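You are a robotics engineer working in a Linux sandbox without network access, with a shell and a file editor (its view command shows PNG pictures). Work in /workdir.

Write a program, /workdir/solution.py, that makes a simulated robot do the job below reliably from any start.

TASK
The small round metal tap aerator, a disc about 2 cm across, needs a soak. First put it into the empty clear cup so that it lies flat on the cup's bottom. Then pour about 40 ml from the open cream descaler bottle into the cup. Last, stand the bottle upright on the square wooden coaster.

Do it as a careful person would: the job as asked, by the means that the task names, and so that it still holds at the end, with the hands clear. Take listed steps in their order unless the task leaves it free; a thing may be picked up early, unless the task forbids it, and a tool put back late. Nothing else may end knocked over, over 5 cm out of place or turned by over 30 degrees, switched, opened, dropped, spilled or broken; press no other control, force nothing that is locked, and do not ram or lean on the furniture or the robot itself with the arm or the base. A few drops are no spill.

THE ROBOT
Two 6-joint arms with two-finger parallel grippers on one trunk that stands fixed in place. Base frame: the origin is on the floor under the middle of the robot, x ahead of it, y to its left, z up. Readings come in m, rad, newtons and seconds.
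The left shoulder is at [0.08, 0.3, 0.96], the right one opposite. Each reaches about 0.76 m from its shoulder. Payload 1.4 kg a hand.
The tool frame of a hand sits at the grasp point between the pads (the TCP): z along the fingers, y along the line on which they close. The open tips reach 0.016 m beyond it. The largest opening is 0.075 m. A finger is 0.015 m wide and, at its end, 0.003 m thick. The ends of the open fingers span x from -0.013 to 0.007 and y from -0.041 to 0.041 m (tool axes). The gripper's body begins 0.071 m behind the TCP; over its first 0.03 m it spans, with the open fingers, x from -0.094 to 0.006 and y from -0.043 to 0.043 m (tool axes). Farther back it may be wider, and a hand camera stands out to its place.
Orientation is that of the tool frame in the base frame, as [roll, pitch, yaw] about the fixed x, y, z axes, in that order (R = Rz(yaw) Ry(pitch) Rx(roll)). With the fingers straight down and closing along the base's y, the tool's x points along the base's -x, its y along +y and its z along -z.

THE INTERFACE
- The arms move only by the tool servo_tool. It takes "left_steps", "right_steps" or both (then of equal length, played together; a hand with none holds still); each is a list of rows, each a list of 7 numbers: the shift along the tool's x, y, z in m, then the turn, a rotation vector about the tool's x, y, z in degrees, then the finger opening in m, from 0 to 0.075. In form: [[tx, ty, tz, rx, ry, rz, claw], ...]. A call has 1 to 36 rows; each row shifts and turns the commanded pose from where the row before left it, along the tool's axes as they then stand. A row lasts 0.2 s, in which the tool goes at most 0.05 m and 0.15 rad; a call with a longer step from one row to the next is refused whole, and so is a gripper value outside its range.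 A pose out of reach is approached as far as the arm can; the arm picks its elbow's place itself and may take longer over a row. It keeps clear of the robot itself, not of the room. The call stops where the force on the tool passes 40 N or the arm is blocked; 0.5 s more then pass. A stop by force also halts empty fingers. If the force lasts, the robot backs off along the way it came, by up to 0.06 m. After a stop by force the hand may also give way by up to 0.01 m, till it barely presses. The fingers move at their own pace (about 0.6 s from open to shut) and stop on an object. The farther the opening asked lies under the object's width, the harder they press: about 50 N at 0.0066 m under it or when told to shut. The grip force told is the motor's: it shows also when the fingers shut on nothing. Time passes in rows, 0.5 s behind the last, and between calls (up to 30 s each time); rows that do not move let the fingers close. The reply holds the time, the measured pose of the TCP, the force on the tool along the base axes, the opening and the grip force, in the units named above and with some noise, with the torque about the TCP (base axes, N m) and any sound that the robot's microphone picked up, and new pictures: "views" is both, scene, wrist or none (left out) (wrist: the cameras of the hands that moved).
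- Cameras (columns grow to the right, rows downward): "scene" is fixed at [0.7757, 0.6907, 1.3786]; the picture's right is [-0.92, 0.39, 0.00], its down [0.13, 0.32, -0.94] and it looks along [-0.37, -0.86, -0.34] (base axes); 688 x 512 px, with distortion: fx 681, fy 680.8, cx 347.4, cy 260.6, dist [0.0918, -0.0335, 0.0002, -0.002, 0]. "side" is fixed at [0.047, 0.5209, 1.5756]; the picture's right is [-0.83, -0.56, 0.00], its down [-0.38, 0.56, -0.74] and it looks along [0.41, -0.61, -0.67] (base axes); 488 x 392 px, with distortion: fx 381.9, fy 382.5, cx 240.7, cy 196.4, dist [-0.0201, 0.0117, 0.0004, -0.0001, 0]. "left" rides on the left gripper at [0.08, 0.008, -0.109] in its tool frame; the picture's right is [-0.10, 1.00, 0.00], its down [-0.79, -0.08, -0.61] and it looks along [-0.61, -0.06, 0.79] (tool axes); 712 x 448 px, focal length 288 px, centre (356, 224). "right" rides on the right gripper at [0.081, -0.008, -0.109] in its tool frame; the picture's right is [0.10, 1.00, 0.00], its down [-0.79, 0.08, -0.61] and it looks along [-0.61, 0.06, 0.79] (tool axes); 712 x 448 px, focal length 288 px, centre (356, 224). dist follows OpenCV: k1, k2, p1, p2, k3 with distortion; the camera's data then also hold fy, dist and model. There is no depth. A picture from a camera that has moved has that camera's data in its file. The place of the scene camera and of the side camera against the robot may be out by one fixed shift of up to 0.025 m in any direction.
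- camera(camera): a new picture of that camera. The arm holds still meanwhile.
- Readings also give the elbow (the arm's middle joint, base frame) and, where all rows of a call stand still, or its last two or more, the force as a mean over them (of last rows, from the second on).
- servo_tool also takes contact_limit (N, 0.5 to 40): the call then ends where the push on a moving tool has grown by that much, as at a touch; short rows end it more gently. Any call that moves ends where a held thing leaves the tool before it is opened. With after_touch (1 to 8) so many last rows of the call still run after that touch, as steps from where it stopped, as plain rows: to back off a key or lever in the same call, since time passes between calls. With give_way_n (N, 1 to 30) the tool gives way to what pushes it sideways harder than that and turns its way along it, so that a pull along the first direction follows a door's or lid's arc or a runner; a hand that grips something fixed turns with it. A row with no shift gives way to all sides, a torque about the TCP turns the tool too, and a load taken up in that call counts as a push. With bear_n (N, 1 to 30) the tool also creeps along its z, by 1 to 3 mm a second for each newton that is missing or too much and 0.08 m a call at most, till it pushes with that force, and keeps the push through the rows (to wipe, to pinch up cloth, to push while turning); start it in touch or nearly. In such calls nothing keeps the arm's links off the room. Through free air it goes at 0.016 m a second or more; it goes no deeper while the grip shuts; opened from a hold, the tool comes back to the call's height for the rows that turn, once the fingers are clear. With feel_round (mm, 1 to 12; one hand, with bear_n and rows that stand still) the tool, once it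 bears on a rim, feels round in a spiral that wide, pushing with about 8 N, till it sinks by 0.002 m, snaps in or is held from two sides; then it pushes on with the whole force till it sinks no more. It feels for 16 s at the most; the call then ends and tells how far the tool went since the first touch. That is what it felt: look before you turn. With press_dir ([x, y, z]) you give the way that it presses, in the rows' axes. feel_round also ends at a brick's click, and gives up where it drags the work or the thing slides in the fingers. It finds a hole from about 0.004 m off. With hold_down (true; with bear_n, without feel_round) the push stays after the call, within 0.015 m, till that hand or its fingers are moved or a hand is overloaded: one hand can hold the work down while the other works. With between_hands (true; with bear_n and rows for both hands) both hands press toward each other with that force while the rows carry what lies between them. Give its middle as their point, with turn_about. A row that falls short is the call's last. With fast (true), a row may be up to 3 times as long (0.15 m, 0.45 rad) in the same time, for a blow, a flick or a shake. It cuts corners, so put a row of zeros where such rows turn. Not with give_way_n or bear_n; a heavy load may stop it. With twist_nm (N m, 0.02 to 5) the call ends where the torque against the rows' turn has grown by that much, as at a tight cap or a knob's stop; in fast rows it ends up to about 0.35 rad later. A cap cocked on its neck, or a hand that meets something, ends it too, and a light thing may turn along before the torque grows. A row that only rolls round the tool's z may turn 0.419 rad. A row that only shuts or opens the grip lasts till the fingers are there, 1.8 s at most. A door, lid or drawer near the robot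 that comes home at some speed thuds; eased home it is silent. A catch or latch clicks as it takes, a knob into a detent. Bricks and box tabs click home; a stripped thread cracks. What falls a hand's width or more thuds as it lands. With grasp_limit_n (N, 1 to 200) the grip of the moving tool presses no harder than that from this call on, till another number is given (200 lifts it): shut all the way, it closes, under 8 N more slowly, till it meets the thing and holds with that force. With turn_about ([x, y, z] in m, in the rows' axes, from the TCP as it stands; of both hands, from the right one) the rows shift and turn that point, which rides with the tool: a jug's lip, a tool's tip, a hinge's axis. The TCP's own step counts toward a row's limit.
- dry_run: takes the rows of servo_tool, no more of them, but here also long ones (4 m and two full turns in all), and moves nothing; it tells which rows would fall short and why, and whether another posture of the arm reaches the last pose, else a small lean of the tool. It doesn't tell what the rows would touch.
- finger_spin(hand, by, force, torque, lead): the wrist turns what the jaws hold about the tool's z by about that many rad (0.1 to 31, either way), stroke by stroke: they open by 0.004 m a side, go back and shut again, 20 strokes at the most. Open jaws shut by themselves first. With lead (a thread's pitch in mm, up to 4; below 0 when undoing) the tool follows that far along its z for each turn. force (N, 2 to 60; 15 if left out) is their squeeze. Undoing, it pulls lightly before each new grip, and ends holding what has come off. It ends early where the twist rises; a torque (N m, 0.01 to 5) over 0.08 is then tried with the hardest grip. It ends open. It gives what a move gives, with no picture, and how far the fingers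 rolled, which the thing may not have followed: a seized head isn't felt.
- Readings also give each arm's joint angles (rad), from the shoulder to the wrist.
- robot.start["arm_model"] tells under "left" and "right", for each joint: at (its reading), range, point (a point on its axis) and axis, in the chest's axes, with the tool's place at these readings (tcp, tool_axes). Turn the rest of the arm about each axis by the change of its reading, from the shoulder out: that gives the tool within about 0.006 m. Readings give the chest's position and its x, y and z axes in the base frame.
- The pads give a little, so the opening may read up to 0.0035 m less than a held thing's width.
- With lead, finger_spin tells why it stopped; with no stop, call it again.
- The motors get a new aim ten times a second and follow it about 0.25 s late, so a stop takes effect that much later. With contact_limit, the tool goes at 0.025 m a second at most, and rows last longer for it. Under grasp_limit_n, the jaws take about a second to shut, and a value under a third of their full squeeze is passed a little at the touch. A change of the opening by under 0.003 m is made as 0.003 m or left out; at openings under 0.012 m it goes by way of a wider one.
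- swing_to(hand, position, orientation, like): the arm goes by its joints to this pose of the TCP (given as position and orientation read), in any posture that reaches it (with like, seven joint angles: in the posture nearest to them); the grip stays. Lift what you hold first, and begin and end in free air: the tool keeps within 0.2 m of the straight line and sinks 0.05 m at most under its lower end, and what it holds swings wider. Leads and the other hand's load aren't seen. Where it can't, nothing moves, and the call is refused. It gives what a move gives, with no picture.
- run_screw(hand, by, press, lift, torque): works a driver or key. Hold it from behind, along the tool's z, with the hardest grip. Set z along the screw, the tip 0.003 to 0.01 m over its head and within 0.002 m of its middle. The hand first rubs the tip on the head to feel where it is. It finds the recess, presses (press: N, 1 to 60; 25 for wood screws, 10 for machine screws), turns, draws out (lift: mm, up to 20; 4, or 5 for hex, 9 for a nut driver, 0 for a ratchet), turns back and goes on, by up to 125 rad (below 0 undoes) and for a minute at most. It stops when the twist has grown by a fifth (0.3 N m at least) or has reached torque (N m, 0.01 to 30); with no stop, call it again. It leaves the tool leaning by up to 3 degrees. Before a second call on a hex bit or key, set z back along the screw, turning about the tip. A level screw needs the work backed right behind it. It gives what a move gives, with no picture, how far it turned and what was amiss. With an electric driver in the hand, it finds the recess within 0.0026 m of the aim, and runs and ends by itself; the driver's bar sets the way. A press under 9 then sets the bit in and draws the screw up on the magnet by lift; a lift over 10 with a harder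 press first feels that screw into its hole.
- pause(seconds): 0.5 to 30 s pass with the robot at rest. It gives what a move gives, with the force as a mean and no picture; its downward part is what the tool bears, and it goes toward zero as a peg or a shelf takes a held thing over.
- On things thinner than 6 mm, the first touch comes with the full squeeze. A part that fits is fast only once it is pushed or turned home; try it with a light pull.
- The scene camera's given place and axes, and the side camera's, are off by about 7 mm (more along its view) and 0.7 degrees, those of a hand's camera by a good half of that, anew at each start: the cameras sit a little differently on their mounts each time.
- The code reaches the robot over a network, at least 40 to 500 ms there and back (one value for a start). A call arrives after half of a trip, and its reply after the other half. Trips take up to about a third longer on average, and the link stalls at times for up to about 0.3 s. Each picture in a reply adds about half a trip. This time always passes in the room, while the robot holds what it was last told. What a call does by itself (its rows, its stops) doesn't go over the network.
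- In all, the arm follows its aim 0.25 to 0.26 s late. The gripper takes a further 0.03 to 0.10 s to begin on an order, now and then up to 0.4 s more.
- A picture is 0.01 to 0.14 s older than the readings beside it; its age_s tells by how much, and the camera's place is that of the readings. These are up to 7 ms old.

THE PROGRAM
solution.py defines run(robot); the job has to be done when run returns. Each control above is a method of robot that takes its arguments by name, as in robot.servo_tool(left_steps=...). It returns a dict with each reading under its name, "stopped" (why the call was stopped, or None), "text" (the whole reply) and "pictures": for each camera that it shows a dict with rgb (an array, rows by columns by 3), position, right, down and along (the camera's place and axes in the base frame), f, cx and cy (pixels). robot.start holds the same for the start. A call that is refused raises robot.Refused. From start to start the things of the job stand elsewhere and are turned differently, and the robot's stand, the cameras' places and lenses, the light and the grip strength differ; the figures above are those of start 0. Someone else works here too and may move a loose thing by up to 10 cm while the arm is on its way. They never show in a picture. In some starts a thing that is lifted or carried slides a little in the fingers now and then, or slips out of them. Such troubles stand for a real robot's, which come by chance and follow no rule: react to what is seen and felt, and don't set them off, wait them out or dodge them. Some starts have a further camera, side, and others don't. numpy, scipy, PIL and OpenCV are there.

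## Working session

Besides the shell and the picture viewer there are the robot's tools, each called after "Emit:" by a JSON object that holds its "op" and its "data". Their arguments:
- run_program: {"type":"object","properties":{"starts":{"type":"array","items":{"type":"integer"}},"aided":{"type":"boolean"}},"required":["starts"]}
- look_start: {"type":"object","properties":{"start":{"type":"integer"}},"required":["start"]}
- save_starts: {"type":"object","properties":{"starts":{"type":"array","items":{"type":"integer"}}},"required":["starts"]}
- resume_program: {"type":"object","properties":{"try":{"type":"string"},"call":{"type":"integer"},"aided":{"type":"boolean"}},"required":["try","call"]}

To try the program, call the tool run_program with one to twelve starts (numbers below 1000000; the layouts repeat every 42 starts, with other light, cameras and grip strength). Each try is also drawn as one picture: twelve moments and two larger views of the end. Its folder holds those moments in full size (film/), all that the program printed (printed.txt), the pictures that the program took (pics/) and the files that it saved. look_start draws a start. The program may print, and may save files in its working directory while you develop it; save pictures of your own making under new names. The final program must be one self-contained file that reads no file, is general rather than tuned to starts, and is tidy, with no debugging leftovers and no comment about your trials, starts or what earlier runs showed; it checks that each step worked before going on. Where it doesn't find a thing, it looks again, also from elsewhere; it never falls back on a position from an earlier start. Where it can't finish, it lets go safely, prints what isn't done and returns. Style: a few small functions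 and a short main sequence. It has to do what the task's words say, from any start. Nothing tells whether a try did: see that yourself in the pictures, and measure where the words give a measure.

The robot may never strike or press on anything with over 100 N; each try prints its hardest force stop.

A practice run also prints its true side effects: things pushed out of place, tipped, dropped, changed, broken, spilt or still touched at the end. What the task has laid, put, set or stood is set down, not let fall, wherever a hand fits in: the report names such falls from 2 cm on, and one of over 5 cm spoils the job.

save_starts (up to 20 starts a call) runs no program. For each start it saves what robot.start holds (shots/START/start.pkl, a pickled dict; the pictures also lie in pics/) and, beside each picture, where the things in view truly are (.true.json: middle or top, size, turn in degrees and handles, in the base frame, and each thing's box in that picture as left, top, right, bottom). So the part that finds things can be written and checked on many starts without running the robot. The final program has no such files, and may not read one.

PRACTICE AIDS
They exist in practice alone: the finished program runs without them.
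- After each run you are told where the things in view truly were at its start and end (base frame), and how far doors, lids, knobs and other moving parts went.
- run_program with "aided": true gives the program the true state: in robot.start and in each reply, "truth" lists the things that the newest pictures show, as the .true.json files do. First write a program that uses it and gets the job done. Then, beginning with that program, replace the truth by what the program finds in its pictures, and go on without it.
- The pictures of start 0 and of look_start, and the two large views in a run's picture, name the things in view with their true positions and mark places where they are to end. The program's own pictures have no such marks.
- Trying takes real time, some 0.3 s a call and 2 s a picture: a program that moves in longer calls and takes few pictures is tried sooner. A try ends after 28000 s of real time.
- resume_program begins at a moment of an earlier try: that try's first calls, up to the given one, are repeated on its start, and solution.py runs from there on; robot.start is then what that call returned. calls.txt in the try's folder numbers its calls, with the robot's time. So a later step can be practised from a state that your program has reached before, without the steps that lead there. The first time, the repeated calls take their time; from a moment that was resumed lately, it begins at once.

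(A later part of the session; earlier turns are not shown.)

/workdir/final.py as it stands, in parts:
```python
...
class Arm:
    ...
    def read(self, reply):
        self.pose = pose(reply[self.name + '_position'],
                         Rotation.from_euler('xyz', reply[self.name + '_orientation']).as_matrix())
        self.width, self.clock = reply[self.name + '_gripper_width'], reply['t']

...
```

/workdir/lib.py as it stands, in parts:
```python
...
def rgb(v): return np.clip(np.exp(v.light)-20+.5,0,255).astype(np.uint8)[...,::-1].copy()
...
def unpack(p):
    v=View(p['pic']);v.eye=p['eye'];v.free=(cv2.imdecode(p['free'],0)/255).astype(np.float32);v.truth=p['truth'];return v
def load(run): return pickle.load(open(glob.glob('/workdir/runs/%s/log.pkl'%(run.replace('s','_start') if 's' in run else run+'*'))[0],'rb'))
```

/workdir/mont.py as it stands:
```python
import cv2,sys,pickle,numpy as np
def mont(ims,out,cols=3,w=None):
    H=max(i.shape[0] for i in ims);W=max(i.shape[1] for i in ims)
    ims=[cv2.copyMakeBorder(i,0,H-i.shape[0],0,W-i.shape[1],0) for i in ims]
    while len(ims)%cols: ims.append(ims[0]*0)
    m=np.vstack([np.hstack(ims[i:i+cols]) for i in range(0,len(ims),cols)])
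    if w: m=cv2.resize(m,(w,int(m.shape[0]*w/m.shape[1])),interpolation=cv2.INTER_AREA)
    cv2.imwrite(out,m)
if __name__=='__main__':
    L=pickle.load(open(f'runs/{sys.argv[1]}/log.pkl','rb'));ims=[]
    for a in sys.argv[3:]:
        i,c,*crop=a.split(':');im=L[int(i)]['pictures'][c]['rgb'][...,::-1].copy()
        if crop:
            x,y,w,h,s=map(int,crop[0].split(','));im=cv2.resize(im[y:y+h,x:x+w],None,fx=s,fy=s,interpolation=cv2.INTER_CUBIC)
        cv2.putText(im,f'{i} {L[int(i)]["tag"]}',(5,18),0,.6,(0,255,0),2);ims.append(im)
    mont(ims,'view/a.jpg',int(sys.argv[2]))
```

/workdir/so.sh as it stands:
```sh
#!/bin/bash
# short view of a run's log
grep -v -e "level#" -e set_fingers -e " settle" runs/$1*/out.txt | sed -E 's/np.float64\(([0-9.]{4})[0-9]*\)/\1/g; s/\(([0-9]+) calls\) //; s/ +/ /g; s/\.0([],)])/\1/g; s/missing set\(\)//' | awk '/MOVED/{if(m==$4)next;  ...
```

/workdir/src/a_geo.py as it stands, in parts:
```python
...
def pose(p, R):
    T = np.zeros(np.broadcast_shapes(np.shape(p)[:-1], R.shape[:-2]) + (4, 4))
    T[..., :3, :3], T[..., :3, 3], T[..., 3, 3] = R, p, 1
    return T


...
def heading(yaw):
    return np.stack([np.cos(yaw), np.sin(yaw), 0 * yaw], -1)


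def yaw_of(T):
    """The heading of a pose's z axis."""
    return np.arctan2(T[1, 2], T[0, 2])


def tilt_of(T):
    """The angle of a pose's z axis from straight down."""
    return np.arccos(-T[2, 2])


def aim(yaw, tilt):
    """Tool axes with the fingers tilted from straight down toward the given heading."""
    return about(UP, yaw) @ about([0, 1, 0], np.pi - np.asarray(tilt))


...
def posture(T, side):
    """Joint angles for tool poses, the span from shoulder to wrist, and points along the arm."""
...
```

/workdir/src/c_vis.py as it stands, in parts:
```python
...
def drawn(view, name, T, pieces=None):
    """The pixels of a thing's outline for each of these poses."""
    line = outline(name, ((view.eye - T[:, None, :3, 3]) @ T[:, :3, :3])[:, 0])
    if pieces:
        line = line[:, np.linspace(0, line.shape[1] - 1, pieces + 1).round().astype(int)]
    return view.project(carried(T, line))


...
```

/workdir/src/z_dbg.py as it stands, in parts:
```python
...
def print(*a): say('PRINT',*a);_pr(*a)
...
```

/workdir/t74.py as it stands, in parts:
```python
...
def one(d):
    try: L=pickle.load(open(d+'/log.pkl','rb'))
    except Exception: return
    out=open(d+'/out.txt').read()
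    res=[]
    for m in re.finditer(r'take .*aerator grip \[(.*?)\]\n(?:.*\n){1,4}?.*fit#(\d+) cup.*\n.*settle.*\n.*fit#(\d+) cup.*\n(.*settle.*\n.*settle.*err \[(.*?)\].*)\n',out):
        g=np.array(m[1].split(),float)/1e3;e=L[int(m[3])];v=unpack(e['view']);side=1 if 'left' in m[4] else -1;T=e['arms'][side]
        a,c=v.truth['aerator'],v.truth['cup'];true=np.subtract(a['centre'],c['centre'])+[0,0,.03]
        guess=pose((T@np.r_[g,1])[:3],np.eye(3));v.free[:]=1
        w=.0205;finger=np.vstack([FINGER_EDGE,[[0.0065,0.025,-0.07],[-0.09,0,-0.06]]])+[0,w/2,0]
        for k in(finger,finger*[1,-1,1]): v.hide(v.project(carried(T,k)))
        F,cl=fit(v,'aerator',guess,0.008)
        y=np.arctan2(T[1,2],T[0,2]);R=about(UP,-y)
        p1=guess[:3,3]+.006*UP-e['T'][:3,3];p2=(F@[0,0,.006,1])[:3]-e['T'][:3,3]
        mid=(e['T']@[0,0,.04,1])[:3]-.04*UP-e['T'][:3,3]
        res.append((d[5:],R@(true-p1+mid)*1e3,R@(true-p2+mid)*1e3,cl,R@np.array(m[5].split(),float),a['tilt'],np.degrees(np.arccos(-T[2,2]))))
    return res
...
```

View /workdir/view/a.jpg

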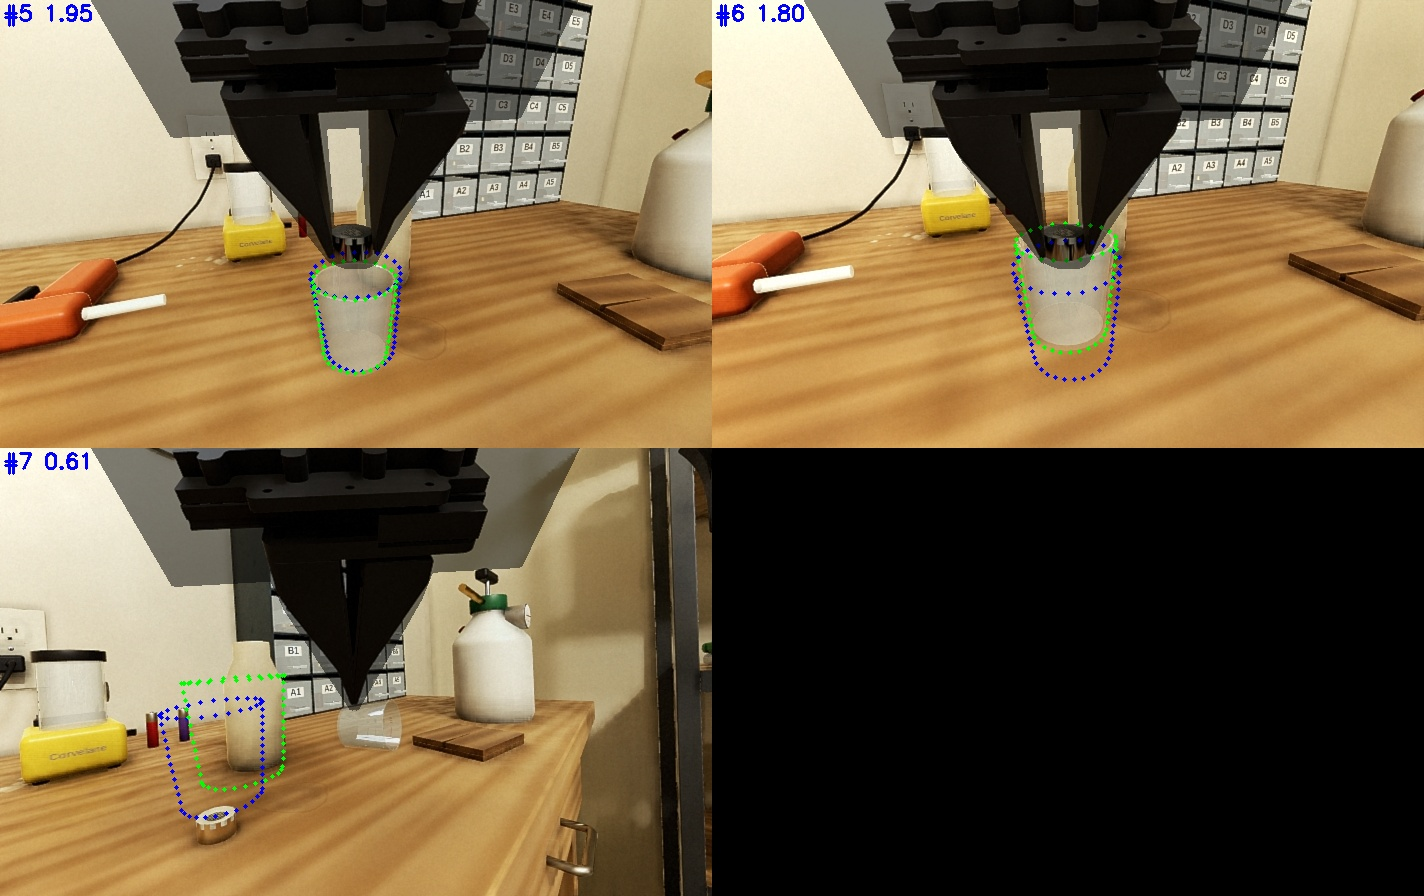

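```bash
cd /workdir; cat > t78.py <<'E'
from lib import *
L=load(sys.argv[1]);ims=[]
for i in map(int,sys.argv[2:]):
    e=L[i];v=unpack(e['view']);im=rgb(v)
    uv=drawn(v,e['name'],e['T'][None])[0];c=uv.mean(0);s=4
    M=np.float32([[-s,0,350+s*c[0]],[0,-s,380+s*c[1]]]);z=cv2.warpAffine(im,M,(700,700),flags=cv2.INTER_CUBIC)
    for p in uv[::2]@M[:,:2].T+M[:,2]: cv2.circle(z,(int(p[0]),int(p[1])),1,(0,255,0),-1)
    ims.append(z);print(i,e['T'][:3,3],e['T'][:3,2],v.eye,[a[:3,3] for a in e['arms'].values()],e['view']['pic'].get('age_s'))
mont(ims,'view/a.jpg',2)
E
python3 t78.py 062s36 5 6; cat src/c_vis.py | sed -n 1,175p
```

```text
5 [0.5932 0.1059 0.8957] [ 0.0304 -0.0689  0.9972] [0.4351 0.167  1.0566] [array([0.5538, 0.1184, 1.0073]), array([ 0.3015, -0.3324,  1.1408])] 0.03
6 [0.6023 0.1031 0.9036] [ 0.0453 -0.0441  0.998 ] [0.4677 0.1586 1.0307] [array([0.5846, 0.1096, 0.9783]), array([ 0.3015, -0.3324,  1.1408])] 0.049


# ---------------------------------------------------------------- seeing

# Round things by their profile (radius, height).
PROFILES = {'aerator': [(0.0107, 0), (0.0107, 0.012)], 'cup': [(0.0233, 0.002), (0.0285, 0.06)],
            'bottle': [(0.026, 0), (0.03, 0.006), (0.03, 0.09), (0.018, 0.115), (0.018, 0.13)],
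            'below bottle': [(0.03, -0.02), (0.03, 0)], 'mouth': [(0.018, 0), (0.018, 0.012)],
            'cap': [(0.02, 0), (0.02, 0.02)], 'sprayer': [(0.056, 0), (0.062, 0.01), (0.062, 0.13), (0.03, 0.17)]}
PROFILES['held bottle'] = PROFILES['bottle']
COASTER = np.array([0.045, 0.045, 0.012])  # from the middle of its foot to a top corner
# How clearly a close view has to show a thing.
CLEAR = {'aerator': 1.4, 'aerator in cup': 1.5, 'cup': 0.85, 'bottle': 1.1, 'held bottle': 0.9, 'mouth': 1.6,
         'coaster': 1.2}
# The outline of a finger as its hand's camera sees it, in tool axes, with y counted from the pad.
FINGER_EDGE = np.array([[-43.5, 0, -40], [-3.5, 0, 15], [6.5, 1, 15.5], [6.5, 6.8, -11], [6.5, 21.5, -50]]) / 1000


class View:
    """A picture together with its camera."""

    def __init__(self, picture):
        self.axes = np.array([picture[key] for key in ('right', 'down', 'along')])
        self.eye = np.array(picture['position'])
        self.focal = np.array([picture['f'], picture.get('fy', picture['f'])])
        self.centre = np.array([picture['cx'], picture['cy']]) - 0.5
        self.lens = picture.get('dist', np.zeros(4))[:4]
        self.light = np.log(picture['rgb'].astype(np.float32) + 20)
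        self.free = np.ones(self.light.shape[:2], np.float32)
        self.cache = {}

    def project(self, points):
        local = (points - self.eye) @ self.axes.T
        x, y = np.moveaxis(local[..., :2] / local[..., 2:].clip(1e-3), -1, 0)
        if np.any(self.lens):
            k1, k2, p1, p2 = self.lens
            r = np.minimum(x * x + y * y, 1)
            k = 1 + k1 * r + k2 * r * r
            x, y = x * k + 2 * p1 * x * y + p2 * (r + 2 * x * x), y * k + p1 * (r + 2 * y * y) + 2 * p2 * x * y
        return (np.stack([x, y], -1) * self.focal + self.centre).clip(-9000, 9000).astype(np.float32)

    def hide(self, pixels):
        """Leave out the part of the picture that these pixels span."""
        hull = cv2.convexHull(pixels.astype(np.int32))
        cv2.fillPoly(self.free, [hull], 0)
        cv2.polylines(self.free, [hull], True, 0, 5)

    def slopes(self, blur):
        """The gradients of brightness and of greyness, which tells most things from the orange wood."""
        if blur not in self.cache:
            tones = np.dstack([self.light.mean(2), 2 * (self.light[..., 2] - self.light[..., 0])])
            self.cache[blur] = np.dstack([ndimage.gaussian_filter(tones, (blur, blur, 0), order) * blur * 40
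                                          for order in ((0, 1, 0), (1, 0, 0))])
        return self.cache[blur]

    def edges(self, pixels, blur):
        """For each piece of some polylines: the gradients across and along it, and whether it is in sight."""
        step, middle = np.diff(pixels, axis=1), (pixels[:, 1:] + pixels[:, :-1]) / 2
        length = np.linalg.norm(step, axis=-1, keepdims=True)
        x, y = np.split(step / (length + 1e-6), 2, -1)
        dx, dy = np.split(sample(self.slopes(blur), middle), 2, -1)
        return dx * y - dy * x, dx * x + dy * y, sample(self.free, middle) * np.minimum(length[..., 0], 1)


def sample(image, pixels):
    return np.concatenate([cv2.remap(image, part, None, cv2.INTER_LINEAR)
                           for part in np.array_split(pixels, len(pixels) // 30000 + 1)])


def subdivide(line, pieces):
    line = np.asarray(line)
    along = np.r_[0, np.linalg.norm(np.diff(line, axis=0), axis=1).cumsum()]
    return np.stack([np.interp(np.linspace(0, along[-1], pieces + 1), along, values) for values in line.T], -1)


def square(pieces):
    """Points round the top of a unit cube."""
    return subdivide([[1, 1, 1], [-1, 1, 1], [-1, -1, 1], [1, -1, 1], [1, 1, 1]], pieces)


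def outline(name, eye):
    """A thing's outline in its own axes, seen from eye: side, foot, side, and the edge of its top."""
    if name == 'coaster':
        rim = square(40)
        facing = (eye[:, None] * rim * (abs(rim) > 0.999))[..., :2].max(-1) > 0.045
        return np.concatenate([rim - UP * facing[..., None], rim + 0 * eye[:, None]], 1) * COASTER
    profile = np.array(PROFILES[name])
    r, z = subdivide(profile, int(np.clip(profile[-1, 1] * 200, 4, 20))).T
    far = np.hypot(eye[:, :1], eye[:, 1:2])
    edge = np.arccos(np.clip((r + np.gradient(r, z) * (eye[:, 2:] - z)) / far, -1, 1))
    arc = np.linspace(-1, 1, 13)[1:]
    back = np.where((eye[:, 2:] > z[-1]) | (name == 'cup'), np.pi + (np.pi - edge[:, -1:]) * arc, -edge[:, -1:] * arc)
    angle = np.hstack([-edge[:, ::-1], edge[:, :1] * arc, edge[:, 1:], back, edge[:, -1:] * arc])
    r, z = (np.r_[v[::-1], [v[0]] * 12, v[1:], [v[-1]] * 24] for v in (r, z))
    return r[:, None] * heading(angle + np.arctan2(eye[:, 1:2], eye[:, :1])) + z[:, None] * UP


def drawn(view, name, T, pieces=None):
    """The pixels of a thing's outline for each of these poses."""
    line = outline(name, ((view.eye - T[:, None, :3, 3]) @ T[:, :3, :3])[:, 0])
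    if pieces:
        line = line[:, np.linspace(0, line.shape[1] - 1, pieces + 1).round().astype(int)]
    return view.project(carried(T, line))


def strength(across, along, seen, most=np.inf):
    """How well edges in the picture follow some polylines, with each piece counting this much at most."""
    each = np.minimum(np.log1p((across ** 2).sum(-1)) - np.log1p((along ** 2).sum(-1)), most)
    return (each * seen).sum(1) / (seen.sum(1) + 0.15 * seen.shape[1])


def climb(score, start, steps, rounds=7):
    """Search on ever finer grids about start, along the given steps, for the best score."""
    grid = np.array(list(product(*[[0, -1, 1] if len(steps) > 3 else [0, -1, 1, -2, 2]] * len(steps)))) @ steps
    for scale in 0.7 ** np.arange(rounds):
        tries = start + scale * grid
        scores = score(tries)
        start = tries[scores.argmax()]
    return start, scores.max()


def camera_offset(shots):
    """How far a hand's camera sits from where it is said to, in its own axes, by the look of the open fingers."""
    def score(offsets, blur):
        total = 0
        for (view, T), flip in product(shots, (1, -1)):
            edge = carried(T, (subdivide(FINGER_EDGE, 60) + [0, OPEN / 2, 0]) * [1, flip, 1])
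            across, along, _ = view.edges(view.project(edge - (offsets @ view.axes)[:, None]), blur)
            total += strength(across, along, np.ones(across.shape[:2]))
        return total / len(shots) / 2

    grid = np.array(list(product(*[np.arange(-0.011, 0.012, 0.001)] * 2, np.arange(-0.012, 0.013, 0.002))))
    return climb(lambda offsets: score(offsets, 1), grid[score(grid, 2).argmax()], 0.0005 * np.eye(3))


def dark_sides(view, T):
    """For each pose of the coaster, how clearly its near sides are darker than its top and the bench."""
    rim = square(80)[1::2]
    outward = rim * (abs(rim) > 0.999) * [0.006, 0.006, 0]
    facing = ((view.eye - T[:, None, :3, 3]) @ T[:, :3, :3])[:, 0] @ outward.T > 0.006 * 0.06
    shifts = -outward, -0.006 * UP, outward - 0.012 * UP
    pixels = [view.project(carried(T, rim * COASTER + shift)) for shift in shifts]
    (top, side, bench), seen = (sample(view.light[..., 1], p) for p in pixels), sample(view.free, pixels[1]) * facing
    return (np.tanh((np.minimum(top, bench) - side) / 0.4) * seen).sum(1) / (seen.sum(1) + 3)


def clutter(view, pixels, blur):
    """How far from plain the picture is within the neck and shoulder of these outlines of the bottle."""
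    one, other = pixels[:, 1:7], pixels[:, 51:45:-1]
    across, along, seen = view.edges(np.vstack([one + part * (other - one) for part in (0.25, 0.5, 0.75)]), blur)
    return ((np.log1p((across ** 2 + along ** 2).sum(-1)) * seen).sum(1) / (seen.sum(1) + 1)).reshape(3, -1).mean(0)


def likeness(view, name, T, blur):
    """How well the picture shows a thing at each of these poses."""
    pixels = drawn(view, name, T)
    across, along, seen = view.edges(pixels, blur)
    if name == 'cup':  # its edges are faint, so a few strong ones behind it must not win
        return strength(across, along, seen, 2.3)
    if 'bottle' not in name:
        return strength(across, along, seen) + (1.5 * dark_sides(view, T) if name == 'coaster' else 0)
    # The label's dark band has edges like the foot, but the foot is greyer than what is below and the sides end there.
    across[:, 20:32] *= across[:, 20:32, 1:] > 0
    below = drawn(view, 'below bottle', T)
    longer = sum(strength(*view.edges(side, blur)).clip(0) for side in (below[:, :5], below[:, 16:21]))
    busy = (clutter(view, pixels, blur) - 0.7 * blur).clip(0) if name == 'bottle' else 0  # a held neck is in shadow
    return strength(across, along, seen) - longer / 4 - busy


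def fit(view, name, guess, reach):
    """The pose at which a close view shows the thing, within about reach along guess's axes, and how clearly."""
    radius, height = np.max(PROFILES.get(name, [(0.055, 0.012)]), 0)
    middle = guess[:3, 3] + height / 2 * guess[:3, 2]

    def poses(changes):
```

View /workdir/view/a.jpg

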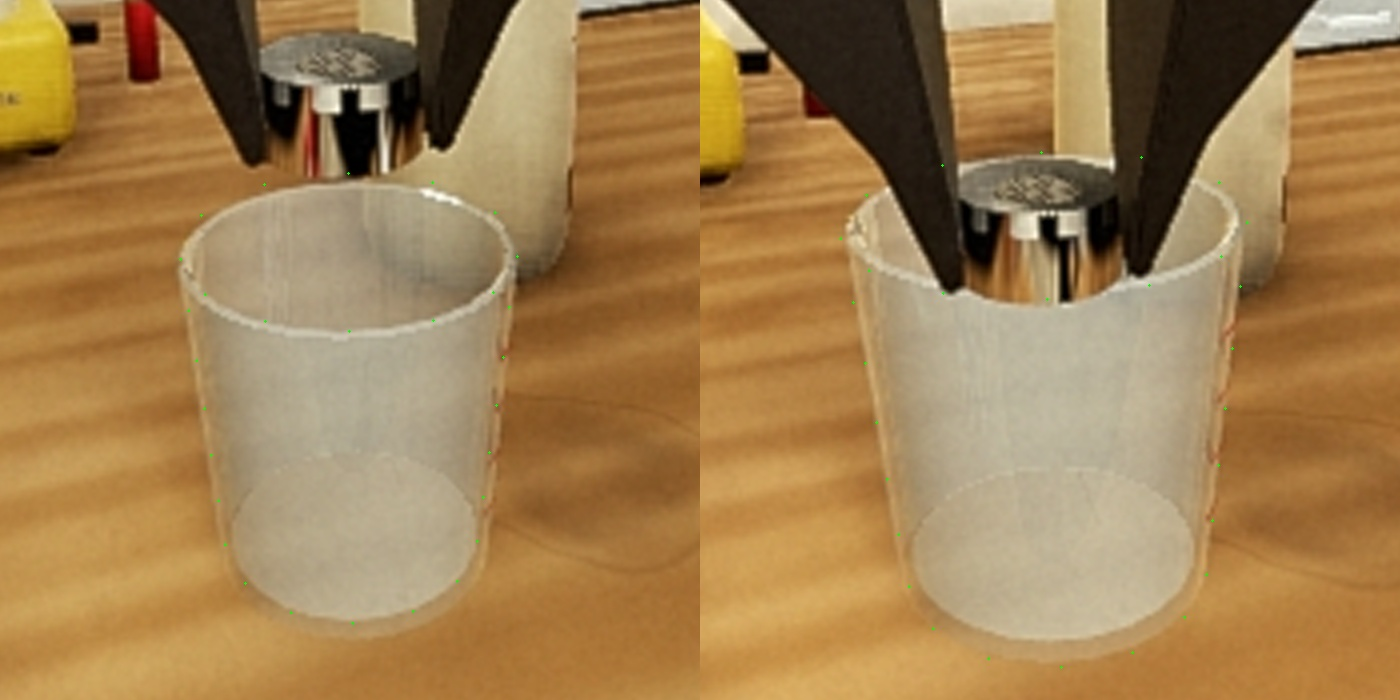

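```bash
cd /workdir; cat > t79.py <<'E'
import glob,re
for f in sorted(glob.glob('runs/0[4-6]*/out.txt')):
    L=open(f).read().split('\n')
    for i,l in enumerate(L):
        if re.search(r' take .*aerator grip',l):
            seg=[]
            for m in L[i+1:i+12]:
                seg.append(m)
                if 'let_go' in m or 'PRINT' in m: break
            fits=[re.search(r'moved (\[.*?\])',m)[1] for m in seg if re.search(r'fit#\d+ cup',m)]
            se=[re.search(r'\((\d+) calls\) \w+ err (\[.*?\]) bias (\[.*?\])',m).groups() for m in seg if ' settle' in m]
            tr=[re.search(r'\] (\S+) err',m)[1] for m in seg if ' travel' in m]
            if len(fits)==2 and len(se)>=3:
                N=lambda s:','.join('%d'%round(float(x)) for x in s.strip('[]').split())
                print(f[5:16].replace('_start','s').strip('/'),tr[0],'fit2',N(fits[1]),'|',' | '.join('%s e%s b%s'%(a,N(b),N(c)) for a,b,c in se))
E
python3 t79.py
```

```text
044s0 -24/32 fit2 0,-2,-1 | 4 e0,0,-3 b0,-2,-6 | 2 e2,-1,-1 b2,-3,-4 | 2 e1,-1,-2 b1,-2,-6
044s9 -29/32 fit2 1,0,1 | 2 e1,0,3 b2,-2,0 | 2 e-1,0,0 b4,-2,-2 | 5 e0,0,6 b1,1,8
045s0 -23/32 fit2 2,0,0 | 2 e-1,1,3 b2,0,-1 | 2 e0,1,0 b4,0,-2 | 4 e0,0,0 b0,-1,3
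045s12 28/32 fit2 2,3,1 | 2 e0,-1,2 b3,3,2 | 1 e0,0,2 b3,3,2 | 5 e1,1,-4 b-2,0,4
045s19 -13/32 fit2 2,-1,1 | 2 e0,0,0 b-1,0,0 | 2 e0,1,-2 b-1,-2,-4 | 1 e-1,0,2 b-1,-2,-4
045s2 31/32 fit2 2,-1,-2 | 2 e0,0,1 b0,1,-3 | 2 e1,-1,0 b2,-1,-5 | 2 e2,0,0 b0,0,-7
045s20 -9/32 fit2 0,-4,2 | 2 e0,0,3 b4,-2,1 | 1 e-1,0,3 b4,-2,1 | 5 e0,0,1 b0,0,6
045s21 15/32 fit2 0,3,0 | 4 e0,0,-2 b1,4,-3 | 1 e-2,0,-1 b1,4,-3 | 4 e0,0,0 b2,2,1
045s24 -29/32 fit2 2,2,0 | 2 e-1,0,2 b2,1,-2 | 2 e0,0,-1 b4,0,-4 | 3 e0,0,-1 b2,-1,-2
045s25 -26/29 fit2 1,0,0 | 2 e0,-1,2 b-1,-2,1 | 2 e-1,-1,1 b2,-2,-2 | 4 e1,0,-3 b-1,1,-1
045s28 -26/32 fit2 1,-1,0 | 2 e-1,0,2 b2,-1,1 | 1 e-2,1,1 b2,-1,1 | 2 e1,-1,-1 b2,-1,-5
045s6 -31/32 fit2 1,-1,0 | 2 e-1,1,-2 b0,-2,-2 | 2 e0,0,-1 b2,-2,-3 | 1 e1,-1,0 b2,-2,-3
045s8 -13/32 fit2 3,0,-4 | 2 e-1,0,1 b1,1,-2 | 2 e-1,0,0 b3,0,-3 | 4 e0,0,-4 b1,1,-1
048s1 16/29 fit2 -1,3,0 | 3 e0,0,0 b1,1,-6 | 1 e0,0,2 b1,1,-6 | 1 e0,1,2 b1,1,-6
048s13 23/22 fit2 0,4,0 | 2 e0,0,2 b3,2,1 | 1 e-1,-1,3 b3,2,1 | 2 e1,0,-2 b0,1,-6
048s14 -21/32 fit2 -1,1,0 | 2 e-1,0,2 b2,-2,2 | 2 e1,-1,-1 b1,-1,-3 | 2 e-1,0,-2 b-1,0,-8
048s15 -38/32 fit2 -1,3,2 | 2 e1,0,0 b1,0,1 | 2 e1,0,2 b1,0,4 | 1 e0,1,2 b1,0,4
048s16 -36/32 fit2 1,1,0 | 5 e0,0,-14 b0,-2,-4 | 1 e0,-1,0 b0,-2,-4 | 5 e-1,0,-8 b0,1,-2
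048s17 -26/32 fit2 0,2,0 | 2 e0,0,0 b0,0,-1 | 2 e1,0,2 b1,0,-5 | 1 e1,0,2 b1,0,-5
048s18 -20/32 fit2 4,1,3 | 3 e0,0,-3 b7,-1,-6 | 5 e-9,3,0 b33,-9,2 | 5 e-9,1,-1 b35,-15,6
048s19 -19/32 fit2 0,1,0 | 5 e0,-1,-4 b0,-1,4 | 5 e-1,0,-12 b0,1,-5 | 4 e0,0,1 b2,2,-1
048s22 -25/27 fit2 0,3,2 | 3 e0,0,-3 b1,0,-7 | 2 e-1,0,-3 b3,2,-6 | 1 e1,0,0 b3,2,-6
048s3 -24/32 fit2 1,-4,-5 | 2 e-1,0,2 b0,-1,0 | 2 e-1,0,0 b1,-1,-4 | 2 e0,0,-2 b-1,0,-7
048s4 -23/32 fit2 0,0,0 | 2 e-1,0,2 b4,-2,2 | 2 e1,0,-1 b2,-1,-4 | 1 e1,-1,0 b2,-1,-4
048s5 -24/30 fit2 1,0,0 | 3 e1,-1,-2 b2,-2,-4 | 1 e1,1,-1 b2,-2,-4 | 1 e2,1,2 b2,-2,-4
051s23 -27/32 fit2 1,1,0 | 3 e0,1,-2 b1,1,-5 | 1 e-1,-1,2 b1,1,-5 | 1 e0,0,2 b1,1,-5
051s26 -30/32 fit2 2,0,1 | 2 e0,1,1 b2,-4,1 | 1 e-1,0,2 b2,-4,1 | 2 e2,-1,-1 b1,-2,-5
051s27 -21/32 fit2 3,-1,2 | 5 e1,0,9 b1,1,6 | 5 e0,0,4 b0,1,4 | 5 e-1,1,1 b0,1,5
051s29 20/32 fit2 1,0,0 | 5 e0,0,11 b2,-1,8 | 3 e1,0,1 b1,-1,2 | 1 e1,0,0 b1,-1,2
051s31 -23/32 fit2 3,1,0 | 3 e2,0,2 b3,-2,-5 | 2 e1,-2,-1 b4,0,-3 | 5 e-1,1,0 b1,3,5
051s46 -24/32 fit2 0,0,2 | 2 e1,0,2 b5,0,2 | 3 e1,0,-3 b1,0,-4 | 1 e1,0,2 b1,0,-4
051s49 19/32 fit2 -1,0,1 | 3 e0,1,1 b1,1,-4 | 2 e1,2,0 b4,1,-2 | 2 e2,0,0 b2,-1,-6
051s51 -29/32 fit2 3,0,-1 | 2 e0,1,1 b0,0,-2 | 2 e0,0,0 b3,-2,-3 | 5 e-1,0,-2 b-1,1,3
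051s52 19/32 fit2 4,3,0 | 3 e0,0,-1 b0,-2,1 | 2 e0,0,1 b1,-2,-5 | 1 e1,0,1 b1,-2,-5
051s53 -38/27 fit2 -2,0,1 | 3 e0,0,-1 b0,-1,-4 | 1 e1,1,1 b0,-1,-4 | 2 e1,0,-2 b-1,-1,-8
051s62 -9/32 fit2 2,-1,0 | 2 e0,0,2 b5,1,1 | 5 e0,0,-5 b-1,-2,3 | 1 e-1,-1,3 b-1,-2,3
062s32 -44/32 fit2 -1,-1,-1 | 4 e0,-1,2 b-1,-3,-1 | 2 e0,0,1 b-1,-3,-6 | 1 e1,-1,-3 b-1,-3,-6
062s33 34/32 fit2 1,-1,0 | 5 e0,0,1 b2,0,-2 | 2 e-1,1,-2 b2,-1,-5 | 4 e-1,-1,1 b0,-1,8
062s34 21/32 fit2 -1,-4,-1 | 3 e1,0,0 b1,-1,-6 | 1 e0,-1,2 b1,-1,-6 | 1 e1,-2,-1 b1,-1,-6
062s36 -20/32 fit2 9,-3,8 | 2 e-2,1,-1 b1,1,9 | 5 e-1,1,7 b35,-12,-15 | 5 e-18,8,-20 b-18,4,-24
062s37 -33/25 fit2 2,3,0 | 4 e0,0,-3 b2,0,-2 | 2 e1,-1,2 b2,0,-4 | 2 e2,-1,0 b0,1,-6
062s38 -17/32 fit2 0,0,0 | 3 e0,1,0 b1,2,-5 | 1 e0,1,2 b1,2,-5 | 1 e0,1,1 b1,2,-5
062s39 27/29 fit2 1,1,0 | 2 e0,-1,0 b1,2,0 | 1 e1,-1,-1 b1,2,0 | 1 e0,-1,-3 b1,2,0
062s40 -23/32 fit2 1,0,2 | 2 e1,-1,2 b1,-2,0 | 3 e0,-1,-3 b1,1,1 | 3 e1,0,-1 b-3,2,2
062s41 -19/32 fit2 -1,0,-2 | 2 e0,0,2 b1,-1,-1 | 3 e0,0,-1 b1,-2,-2 | 1 e0,0,-2 b1,-2,-2
```

```bash
cd /workdir; cat > t80.py <<'E'
from lib import *
import re
for f in sorted(glob.glob('runs/0[4-6]*/out.txt')):
    L=open(f).read().split('\n');G=None
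    for i,l in enumerate(L):
        if re.search(r' take .*aerator grip',l):
            seg=[]
            for m in L[i+1:i+12]:
                seg.append(m)
                if 'let_go' in m or 'PRINT' in m: break
            fits=[int(re.search(r'fit#(\d+)',m)[1]) for m in seg if re.search(r'fit#\d+ cup',m)]
            se=[re.search(r'\((\d+) calls\) (\w+) err (\[.*?\])',m).groups() for m in seg if ' settle' in m]
            if len(fits)==2 and len(se)>=3:
                G=G or pickle.load(open(f.replace('out.txt','log.pkl'),'rb'))
                s=1 if se[0][1]=='left' else -1;e=G[fits[1]];A=e['arms'][s];cup=e['T']
                g=np.array([float(x) for x in re.search(r'grip \[(.*)\]',l)[1].split()])/1e3
                R=aim(yaw_of(A),tilt_of(A));mid=g+[ -0.003,0,-0.005]
                sp=[posture(pose((cup@[0,0,h,1])[:3]+.003*heading(yaw_of(R))-R@mid,R),s)[1] for h in(.058,.04)]
                pr=[m for m in L[:i] if 'prepare' in m][-1]
                print(f[5:16].replace('_start','s').strip('/'),re.search(r'risk (\S+)',pr)[1],'tilt %.1f'%np.degrees(tilt_of(A)),'span %.3f %.3f %.3f'%(posture(A,s)[1],*sp),'fit2',((e['T']-e['guess'])[:3,3]*1e3).round(),'calls',[x[0] for x in se],se[2][2])
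E
python3 t80.py
```

```text
044s0 0.00 tilt 32.4 span 0.478 0.481 0.472 fit2 [ 0. -2. -1.] calls ['4', '2', '2'] [ 0.7 -0.7 -2.5]
044s9 0.57 tilt 32.3 span 0.502 0.502 0.493 fit2 [1. 0. 1.] calls ['2', '2', '5'] [0.1 0.  5.7]
045s0 0.18 tilt 32.6 span 0.488 0.487 0.479 fit2 [ 2. -0.  0.] calls ['2', '2', '4'] [-0.4 -0.   0.3]
045s12 0.46 tilt 32.0 span 0.477 0.480 0.471 fit2 [2. 3. 1.] calls ['2', '1', '5'] [ 0.7  0.7 -3.7]
045s19 0.84 tilt 32.4 span 0.482 0.479 0.472 fit2 [ 2. -1.  1.] calls ['2', '2', '1'] [-1.1  0.1  1.9]
045s2 0.15 tilt 32.8 span 0.406 0.403 0.393 fit2 [ 2. -1. -2.] calls ['2', '2', '2'] [1.5 0.1 0.1]
045s20 0.87 tilt 32.2 span 0.481 0.482 0.474 fit2 [-0. -4.  1.] calls ['2', '1', '5'] [-0.2  0.2  1.1]
045s21 0.40 tilt 32.7 span 0.493 0.494 0.486 fit2 [-0.  3. -0.] calls ['4', '1', '4'] [-0.1  0.2 -0.3]
045s24 0.27 tilt 32.8 span 0.487 0.487 0.479 fit2 [2. 2. 0.] calls ['2', '2', '3'] [ 0.4  0.2 -0.6]
045s25 0.51 tilt 30.3 span 0.493 0.492 0.484 fit2 [ 1. -0.  0.] calls ['2', '2', '4'] [ 0.8 -0.4 -2.8]
045s28 0.70 tilt 32.3 span 0.491 0.493 0.484 fit2 [ 1. -1. -0.] calls ['2', '1', '2'] [ 0.8 -0.9 -0.7]
045s6 0.40 tilt 32.1 span 0.495 0.497 0.488 fit2 [ 1. -1. -0.] calls ['2', '2', '1'] [ 1.  -1.4 -0.2]
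045s8 0.23 tilt 32.7 span 0.493 0.493 0.484 fit2 [ 3.  0. -4.] calls ['2', '2', '4'] [ 0.5  0.2 -3.5]
048s1 0.01 tilt 30.4 span 0.462 0.458 0.449 fit2 [-1.  3. -0.] calls ['3', '1', '1'] [0.  0.7 2. ]
048s13 0.02 tilt 22.2 span 0.464 0.463 0.453 fit2 [-0.  4.  0.] calls ['2', '1', '2'] [ 1.4  0.4 -1.8]
048s14 0.53 tilt 32.3 span 0.453 0.450 0.441 fit2 [-1.  1. -0.] calls ['2', '2', '2'] [-0.6 -0.1 -2.3]
048s15 0.19 tilt 32.5 span 0.504 0.498 0.490 fit2 [-1.  3.  2.] calls ['2', '2', '1'] [0.5 0.8 2.2]
048s16 0.89 tilt 31.2 span 0.512 0.516 0.508 fit2 [ 1.  1. -0.] calls ['5', '1', '5'] [-0.9  0.2 -8.3]
048s17 0.21 tilt 32.5 span 0.492 0.490 0.482 fit2 [-0.  2.  0.] calls ['2', '2', '1'] [ 1.1 -0.5  2.3]
048s18 0.75 tilt 32.4 span 0.516 0.524 0.516 fit2 [4. 1. 3.] calls ['3', '5', '5'] [-8.9  0.8 -1.4]
048s19 0.20 tilt 31.7 span 0.507 0.505 0.497 fit2 [0. 1. 0.] calls ['5', '5', '4'] [0.2 0.1 1.4]
048s22 0.35 tilt 27.6 span 0.486 0.486 0.477 fit2 [-0.  3.  2.] calls ['3', '2', '1'] [0.7 0.4 0.3]
048s3 0.64 tilt 32.5 span 0.461 0.455 0.447 fit2 [ 1. -3. -5.] calls ['2', '2', '2'] [-0.1 -0.2 -2.5]
048s4 0.74 tilt 32.0 span 0.408 0.405 0.395 fit2 [ 0. -0. -0.] calls ['2', '2', '1'] [ 1.2 -1.1 -0.2]
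048s5 0.32 tilt 30.1 span 0.447 0.446 0.436 fit2 [ 1. -0.  0.] calls ['3', '1', '1'] [1.5 0.8 2.3]
051s23 0.28 tilt 32.3 span 0.466 0.463 0.455 fit2 [1. 1. 1.] calls ['3', '1', '1'] [-0.5 -0.3  2.1]
051s26 0.45 tilt 31.9 span 0.462 0.464 0.455 fit2 [ 2. -0.  1.] calls ['2', '1', '2'] [ 1.7 -0.8 -0.8]
051s27 0.72 tilt 32.9 span 0.513 0.508 0.501 fit2 [ 3. -1.  2.] calls ['5', '5', '5'] [-0.8  0.6  0.6]
051s29 0.25 tilt 33.1 span 0.504 0.496 0.488 fit2 [ 1. -0. -0.] calls ['5', '3', '1'] [ 0.6 -0.1  0.4]
051s31 0.25 tilt 33.0 span 0.474 0.476 0.467 fit2 [3. 1. 0.] calls ['3', '2', '5'] [-0.8  0.6 -0.1]
051s46 0.67 tilt 32.1 span 0.410 0.408 0.398 fit2 [-0.  0.  2.] calls ['2', '3', '1'] [0.6 0.1 1.8]
051s49 0.69 tilt 32.9 span 0.460 0.461 0.451 fit2 [-1.  0.  1.] calls ['3', '2', '2'] [ 1.5  0.3 -0.5]
051s51 0.56 tilt 32.4 span 0.505 0.508 0.500 fit2 [ 3. -0. -1.] calls ['2', '2', '5'] [-0.6  0.2 -2.4]
051s52 0.82 tilt 32.3 span 0.493 0.494 0.486 fit2 [ 4.  3. -0.] calls ['3', '2', '1'] [0.9 0.1 1.4]
051s53 0.02 tilt 27.5 span 0.486 0.485 0.476 fit2 [-2. -0.  1.] calls ['3', '1', '2'] [ 0.8 -0.5 -2. ]
051s62 0.74 tilt 32.0 span 0.479 0.483 0.474 fit2 [ 2. -1.  0.] calls ['2', '5', '1'] [-0.7 -1.   2.6]
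062s32 0.04 tilt 32.7 span 0.489 0.484 0.476 fit2 [-1. -1. -1.] calls ['4', '2', '1'] [ 0.7 -0.9 -3.1]
062s33 0.05 tilt 32.7 span 0.491 0.488 0.480 fit2 [ 1. -1.  0.] calls ['5', '2', '4'] [-1.2 -1.1  0.8]
062s34 0.07 tilt 32.5 span 0.482 0.479 0.470 fit2 [-1. -4. -1.] calls ['3', '1', '1'] [ 0.7 -1.6 -0.8]
062s36 0.52 tilt 31.1 span 0.515 0.533 0.524 fit2 [ 9. -3.  8.] calls ['2', '5', '5'] [-17.5   8.2 -20.1]
062s37 0.16 tilt 25.0 span 0.475 0.475 0.466 fit2 [1. 3. 0.] calls ['4', '2', '2'] [ 1.9 -1.1  0. ]
062s38 0.22 tilt 32.6 span 0.480 0.479 0.471 fit2 [-0.  0.  0.] calls ['3', '1', '1'] [0.  1.1 0.8]
062s39 0.27 tilt 29.9 span 0.492 0.488 0.481 fit2 [ 1.  1. -0.] calls ['2', '1', '1'] [ 0.4 -0.6 -2.9]
062s40 0.42 tilt 32.8 span 0.492 0.494 0.485 fit2 [ 1. -1.  2.] calls ['2', '3', '3'] [ 1.1 -0.5 -0.6]
062s41 0.04 tilt 32.7 span 0.490 0.483 0.475 fit2 [-1.  0. -2.] calls ['2', '3', '1'] [-0.2 -0.2 -1.7]
```

```bash
cd /workdir; ./so.sh 062_start35 230 | head -75; cat t75.py
```

```text
 7 12.6 camera_offset (array([-3.3, -3.5, -4.2]), 2.56)
 12 18.0 camera_offset (array([-2.2, -2.1, -5.9]), 3.03)
 14 18.0 survey#0 {'pad': (0.54, 0.182), 'pad end': (0.54, 0.218), 'bottle': (0.635, -0.055), 'coaster': (0.555, -0.19), 'cap': (0.8, -0.035), 'sprayer': (0.63, -0.44), 'aerator': (0.655, 0.1), 'cup': (0.715, -0.025)} 
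 14 18.0 front_edge 0.449
 14 18.0 plan_relay ('bottle', array([ 0.714, -0.15 , 0.9 ]), np.float64(0), -1)
 16 53.2 travel right to [ 0.561 -0.086 1.01 ] 23/48 err [-0.6 -0.4 11. ]
 19 53.2 glance#1 {'bottle': (0.625, -0.055), 'cup': (0.71, -0.015), 'coaster': (0.55, -0.18)} 
 20 53.2 fit#2 bottle 2.00 moved [ 0.1 20. 8.7] lean [-4.3 0. ] 
 24 65.8 fit#3 bottle 2.49 moved [-1.7 -4.7 1.6] lean [-3.8 0.5] 
 31 75.2 take bottle grip [112. 0. 38.8]
 32 82.5 travel right to [ 0.719 -0.152 1.075] 12/68 err [-9.2 -2.4 16. ]
 35 82.5 glance#4 {'coaster': (0.55, -0.195), 'cup': (0.71, -0.015)} 
 36 82.5 fit#5 held bottle 2.82 moved [-0.8 1.3 -0.9] lean [ 1.2 -1.3] 
 36 82.5 check_grip grip [113.1 1.4 38.7] [ -0.2 -22.3]
 54 120.3 touch_down right err [16.9 3.6 3.4] bias [16.3 3.2 1.1]
 55 122.1 let_go {}
 57 125.4 fit#6 bottle 2.90 moved [-7.7 1.9 -1.1] lean [-3.8 1. ] 
 58 131.3 travel right to [ 0.3 -0.33 1.14] 20/43 err [ 0.9 -0.2 1.9]
 59 133.1 plan_relay ('cup', array([0.534, 0.03 , 0.9 ]), 0.70, -1)
 61 154.2 travel right to [ 0.613 -0.065 1.01 ] 20/48 err [ 0.8 -0.4 12.5]
 64 154.2 glance#7 {'coaster': (0.555, -0.205), 'cup': (0.71, -0.015), 'bottle': (0.715, -0.155)} 
 65 154.2 fit#8 cup 1.56 moved [ 3.7 28.5 11. ] lean [-1.1 2.3] 
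 70 169.0 fit#9 cup 0.38 moved [2.1 0.1 3.8] lean [-4.5 -2.2] 
 70 169.0 PRINT Taking a fresh look, since the cup is not where it was
 73 174.6 travel left to [0.3 0.33 1.14] -20/43 err [-0.2 0. 4.4]
 75 180.3 travel right to [ 0.3 -0.33 1.14] 20/43 err [1.1 0.4 2.8]
 81 186.9 camera_offset (array([0.9, 0.4, 0.3]), 2.85)
 86 192.2 camera_offset (array([-0.6, -0.6, 0.7]), 3.12)
 88 192.2 survey#10 {'pad': (0.535, 0.182), 'pad end': (0.535, 0.218), 'coaster': (0.555, -0.2), 'cup': (0.755, -0.045), 'bottle': (0.725, -0.16), 'sprayer': (0.63, -0.435), 'aerator': (0.66, 0.12), 'cap': (0.8, -0.03)} 
 88 192.2 front_edge 0.442
 88 192.2 plan_relay ('bottle', array([ 0.714, -0.18 , 0.9 ]), 0.04, -1)
 90 227.0 travel right to [ 0.632 -0.144 1.01 ] -1/48 err [-1.7 1.4 12.5]
 93 227.0 glance#11 {'coaster': (0.555, -0.205), 'bottle': (0.71, -0.16), 'cup': (0.735, -0.055)} 
 94 227.0 fit#12 bottle 2.37 moved [2.4 4. 8.5] lean [-3.2 0.1] 
 99 241.3 fit#13 bottle 2.79 moved [-3. -7. 1.8] lean [-7.3 1.3] 
105 251.0 take bottle grip [116.6 0. 30.1]
106 258.5 travel right to [ 0.727 -0.18 1.076] 10/69 err [-8. -0.9 8.3]
109 258.5 glance#14 {'coaster': (0.555, -0.205), 'cup': (0.74, -0.06)} 
110 258.5 fit#15 held bottle 2.86 moved [-5.3 -3.3 -0.7] lean [ 4.5 -0.2] 
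110 258.5 check_grip grip [119.4 -2.3 25. ] [ 0.5 -18.3]
115 275.2 touch_down right err [ 0.4 -0.6 1.5] bias [ 1.1 0.5 21.2]
116 277.4 let_go {}
118 279.9 fit#16 bottle 3.02 moved [-0.9 -1.1 -2.4] lean [-4.5 2.3] 
119 284.6 travel right to [ 0.3 -0.33 1.14] 20/43 err [2.1 2. 3.9]
120 286.4 plan_relay None
120 286.4 PRINT Taking a fresh look, since there is no clear way to do it
121 299.1 travel left to [0.3 0.33 1.14] -20/43 err [-2. -0.2 5.6]
123 302.0 travel right to [ 0.3 -0.33 1.14] 20/43 err [0.2 1.5 7.4]
129 308.6 camera_offset (array([ 0. , -0.4, -0. ]), 2.68)
134 313.9 camera_offset (array([-0.1, 0.4, -0.6]), 3.13)
136 313.9 survey#17 {'pad': (0.535, 0.182), 'pad end': (0.535, 0.218), 'coaster': (0.56, -0.185), 'cup': (0.755, -0.05), 'bottle': (0.715, -0.195), 'sprayer': (0.63, -0.435), 'cap': (0.8, -0.03), 'aerator': (0.66, 0.115)} 
136 313.9 front_edge 0.444
136 313.9 plan_relay None
136 313.9 PRINT Taking a fresh look, since there is no clear way to do it
137 342.7 travel left to [0.3 0.33 1.14] -20/43 err [ 0.4 -0.4 6.1]
139 345.7 travel right to [ 0.3 -0.33 1.14] 20/43 err [-1.1 -0.2 4.9]
145 352.2 camera_offset (array([-0.4, 0.5, -0.2]), 2.72)
150 357.7 camera_offset (array([ 0.2, -0.2, 0.6]), 3.17)
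152 357.7 survey#18 {'pad': (0.535, 0.182), 'pad end': (0.535, 0.218), 'coaster': (0.555, -0.2), 'bottle': (0.715, -0.195), 'cup': (0.755, -0.05), 'aerator': (0.67, 0.105), 'sprayer': (0.63, -0.435), 'cap': (0.805, -0.035)} 
152 357.7 front_edge 0.444
152 357.7 plan_relay None
152 357.7 PRINT Taking a fresh look, since there is no clear way to do it
153 388.1 travel left to [0.3 0.33 1.14] -20/43 err [0.2 0.1 7.2]
155 391.1 travel right to [ 0.3 -0.33 1.14] 20/43 err [-0.3 0.5 4.6]
161 397.7 camera_offset (array([ 0.3, -0.3, 0.7]), 2.72)
166 403.1 camera_offset (array([ 0.3, -0.1, -0.4]), 3.17)
168 403.1 survey#19 {'pad': (0.535, 0.182), 'pad end': (0.535, 0.218), 'coaster': (0.56, -0.205), 'bottle': (0.715, -0.195), 'cup': (0.755, -0.05), 'sprayer': (0.63, -0.435), 'aerator': (0.66, 0.12), 'cap': (0.805, -0.035)} 
168 403.1 front_edge 0.444
168 403.1 plan_relay None
168 403.1 PRINT Taking a fresh look, since there is no clear way to do it
169 434.2 travel left to [0.3 0.33 1.14] -20/43 err [0.8 0.6 3.9]
171 437.1 travel right to [ 0.3 -0.33 1.14] 20/43 err [ 0.3 -0.3 4.2]
177 443.6 camera_offset (array([ 0.5, 0.5, -0.7]), 2.62)
182 449.2 camera_offset (array([-0.1, 0.2, 0.4]), 2.68)
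184 449.2 survey#20 {'pad': (0.535, 0.182), 'pad end': (0.535, 0.218), 'coaster': (0.56, -0.195), 'cup': (0.755, -0.05), 'bottle': (0.71, -0.195), 'sprayer': (0.63, -0.435), 'aerator': (0.67, 0.105), 'cap': (0.805, -0.03)} 
from lib import *
L=load('051s23');P=dict(L[0]['places']);P['edge']=np.array([.40,0,.9]);print({k:v[:2] for k,v in P.items()})
st=(plan_insertion,plan_return,plan_pouring)
print([round(s(P).risk,2) for s in st])
for name in RELAY:
    o=[]
    for spot in free_spots(P,name):
        plan,lay=plan_carry(P,name,RELAY[name],spot),{**P,name:spot}
        if name=='cup': lay['home']=P['cup']
        if plan.risk<1.1:
            r=[s(lay).risk for s in st];o.append((round(plan.risk**3/4+distance(spot,P[name])/3+sum(np.log1p(x**3) for x in r),2),round(plan.risk,2),spot[:2],np.round(r,2)))
    for x in sorted(o,key=lambda x:x[0])[:2]: print(name,x)
```

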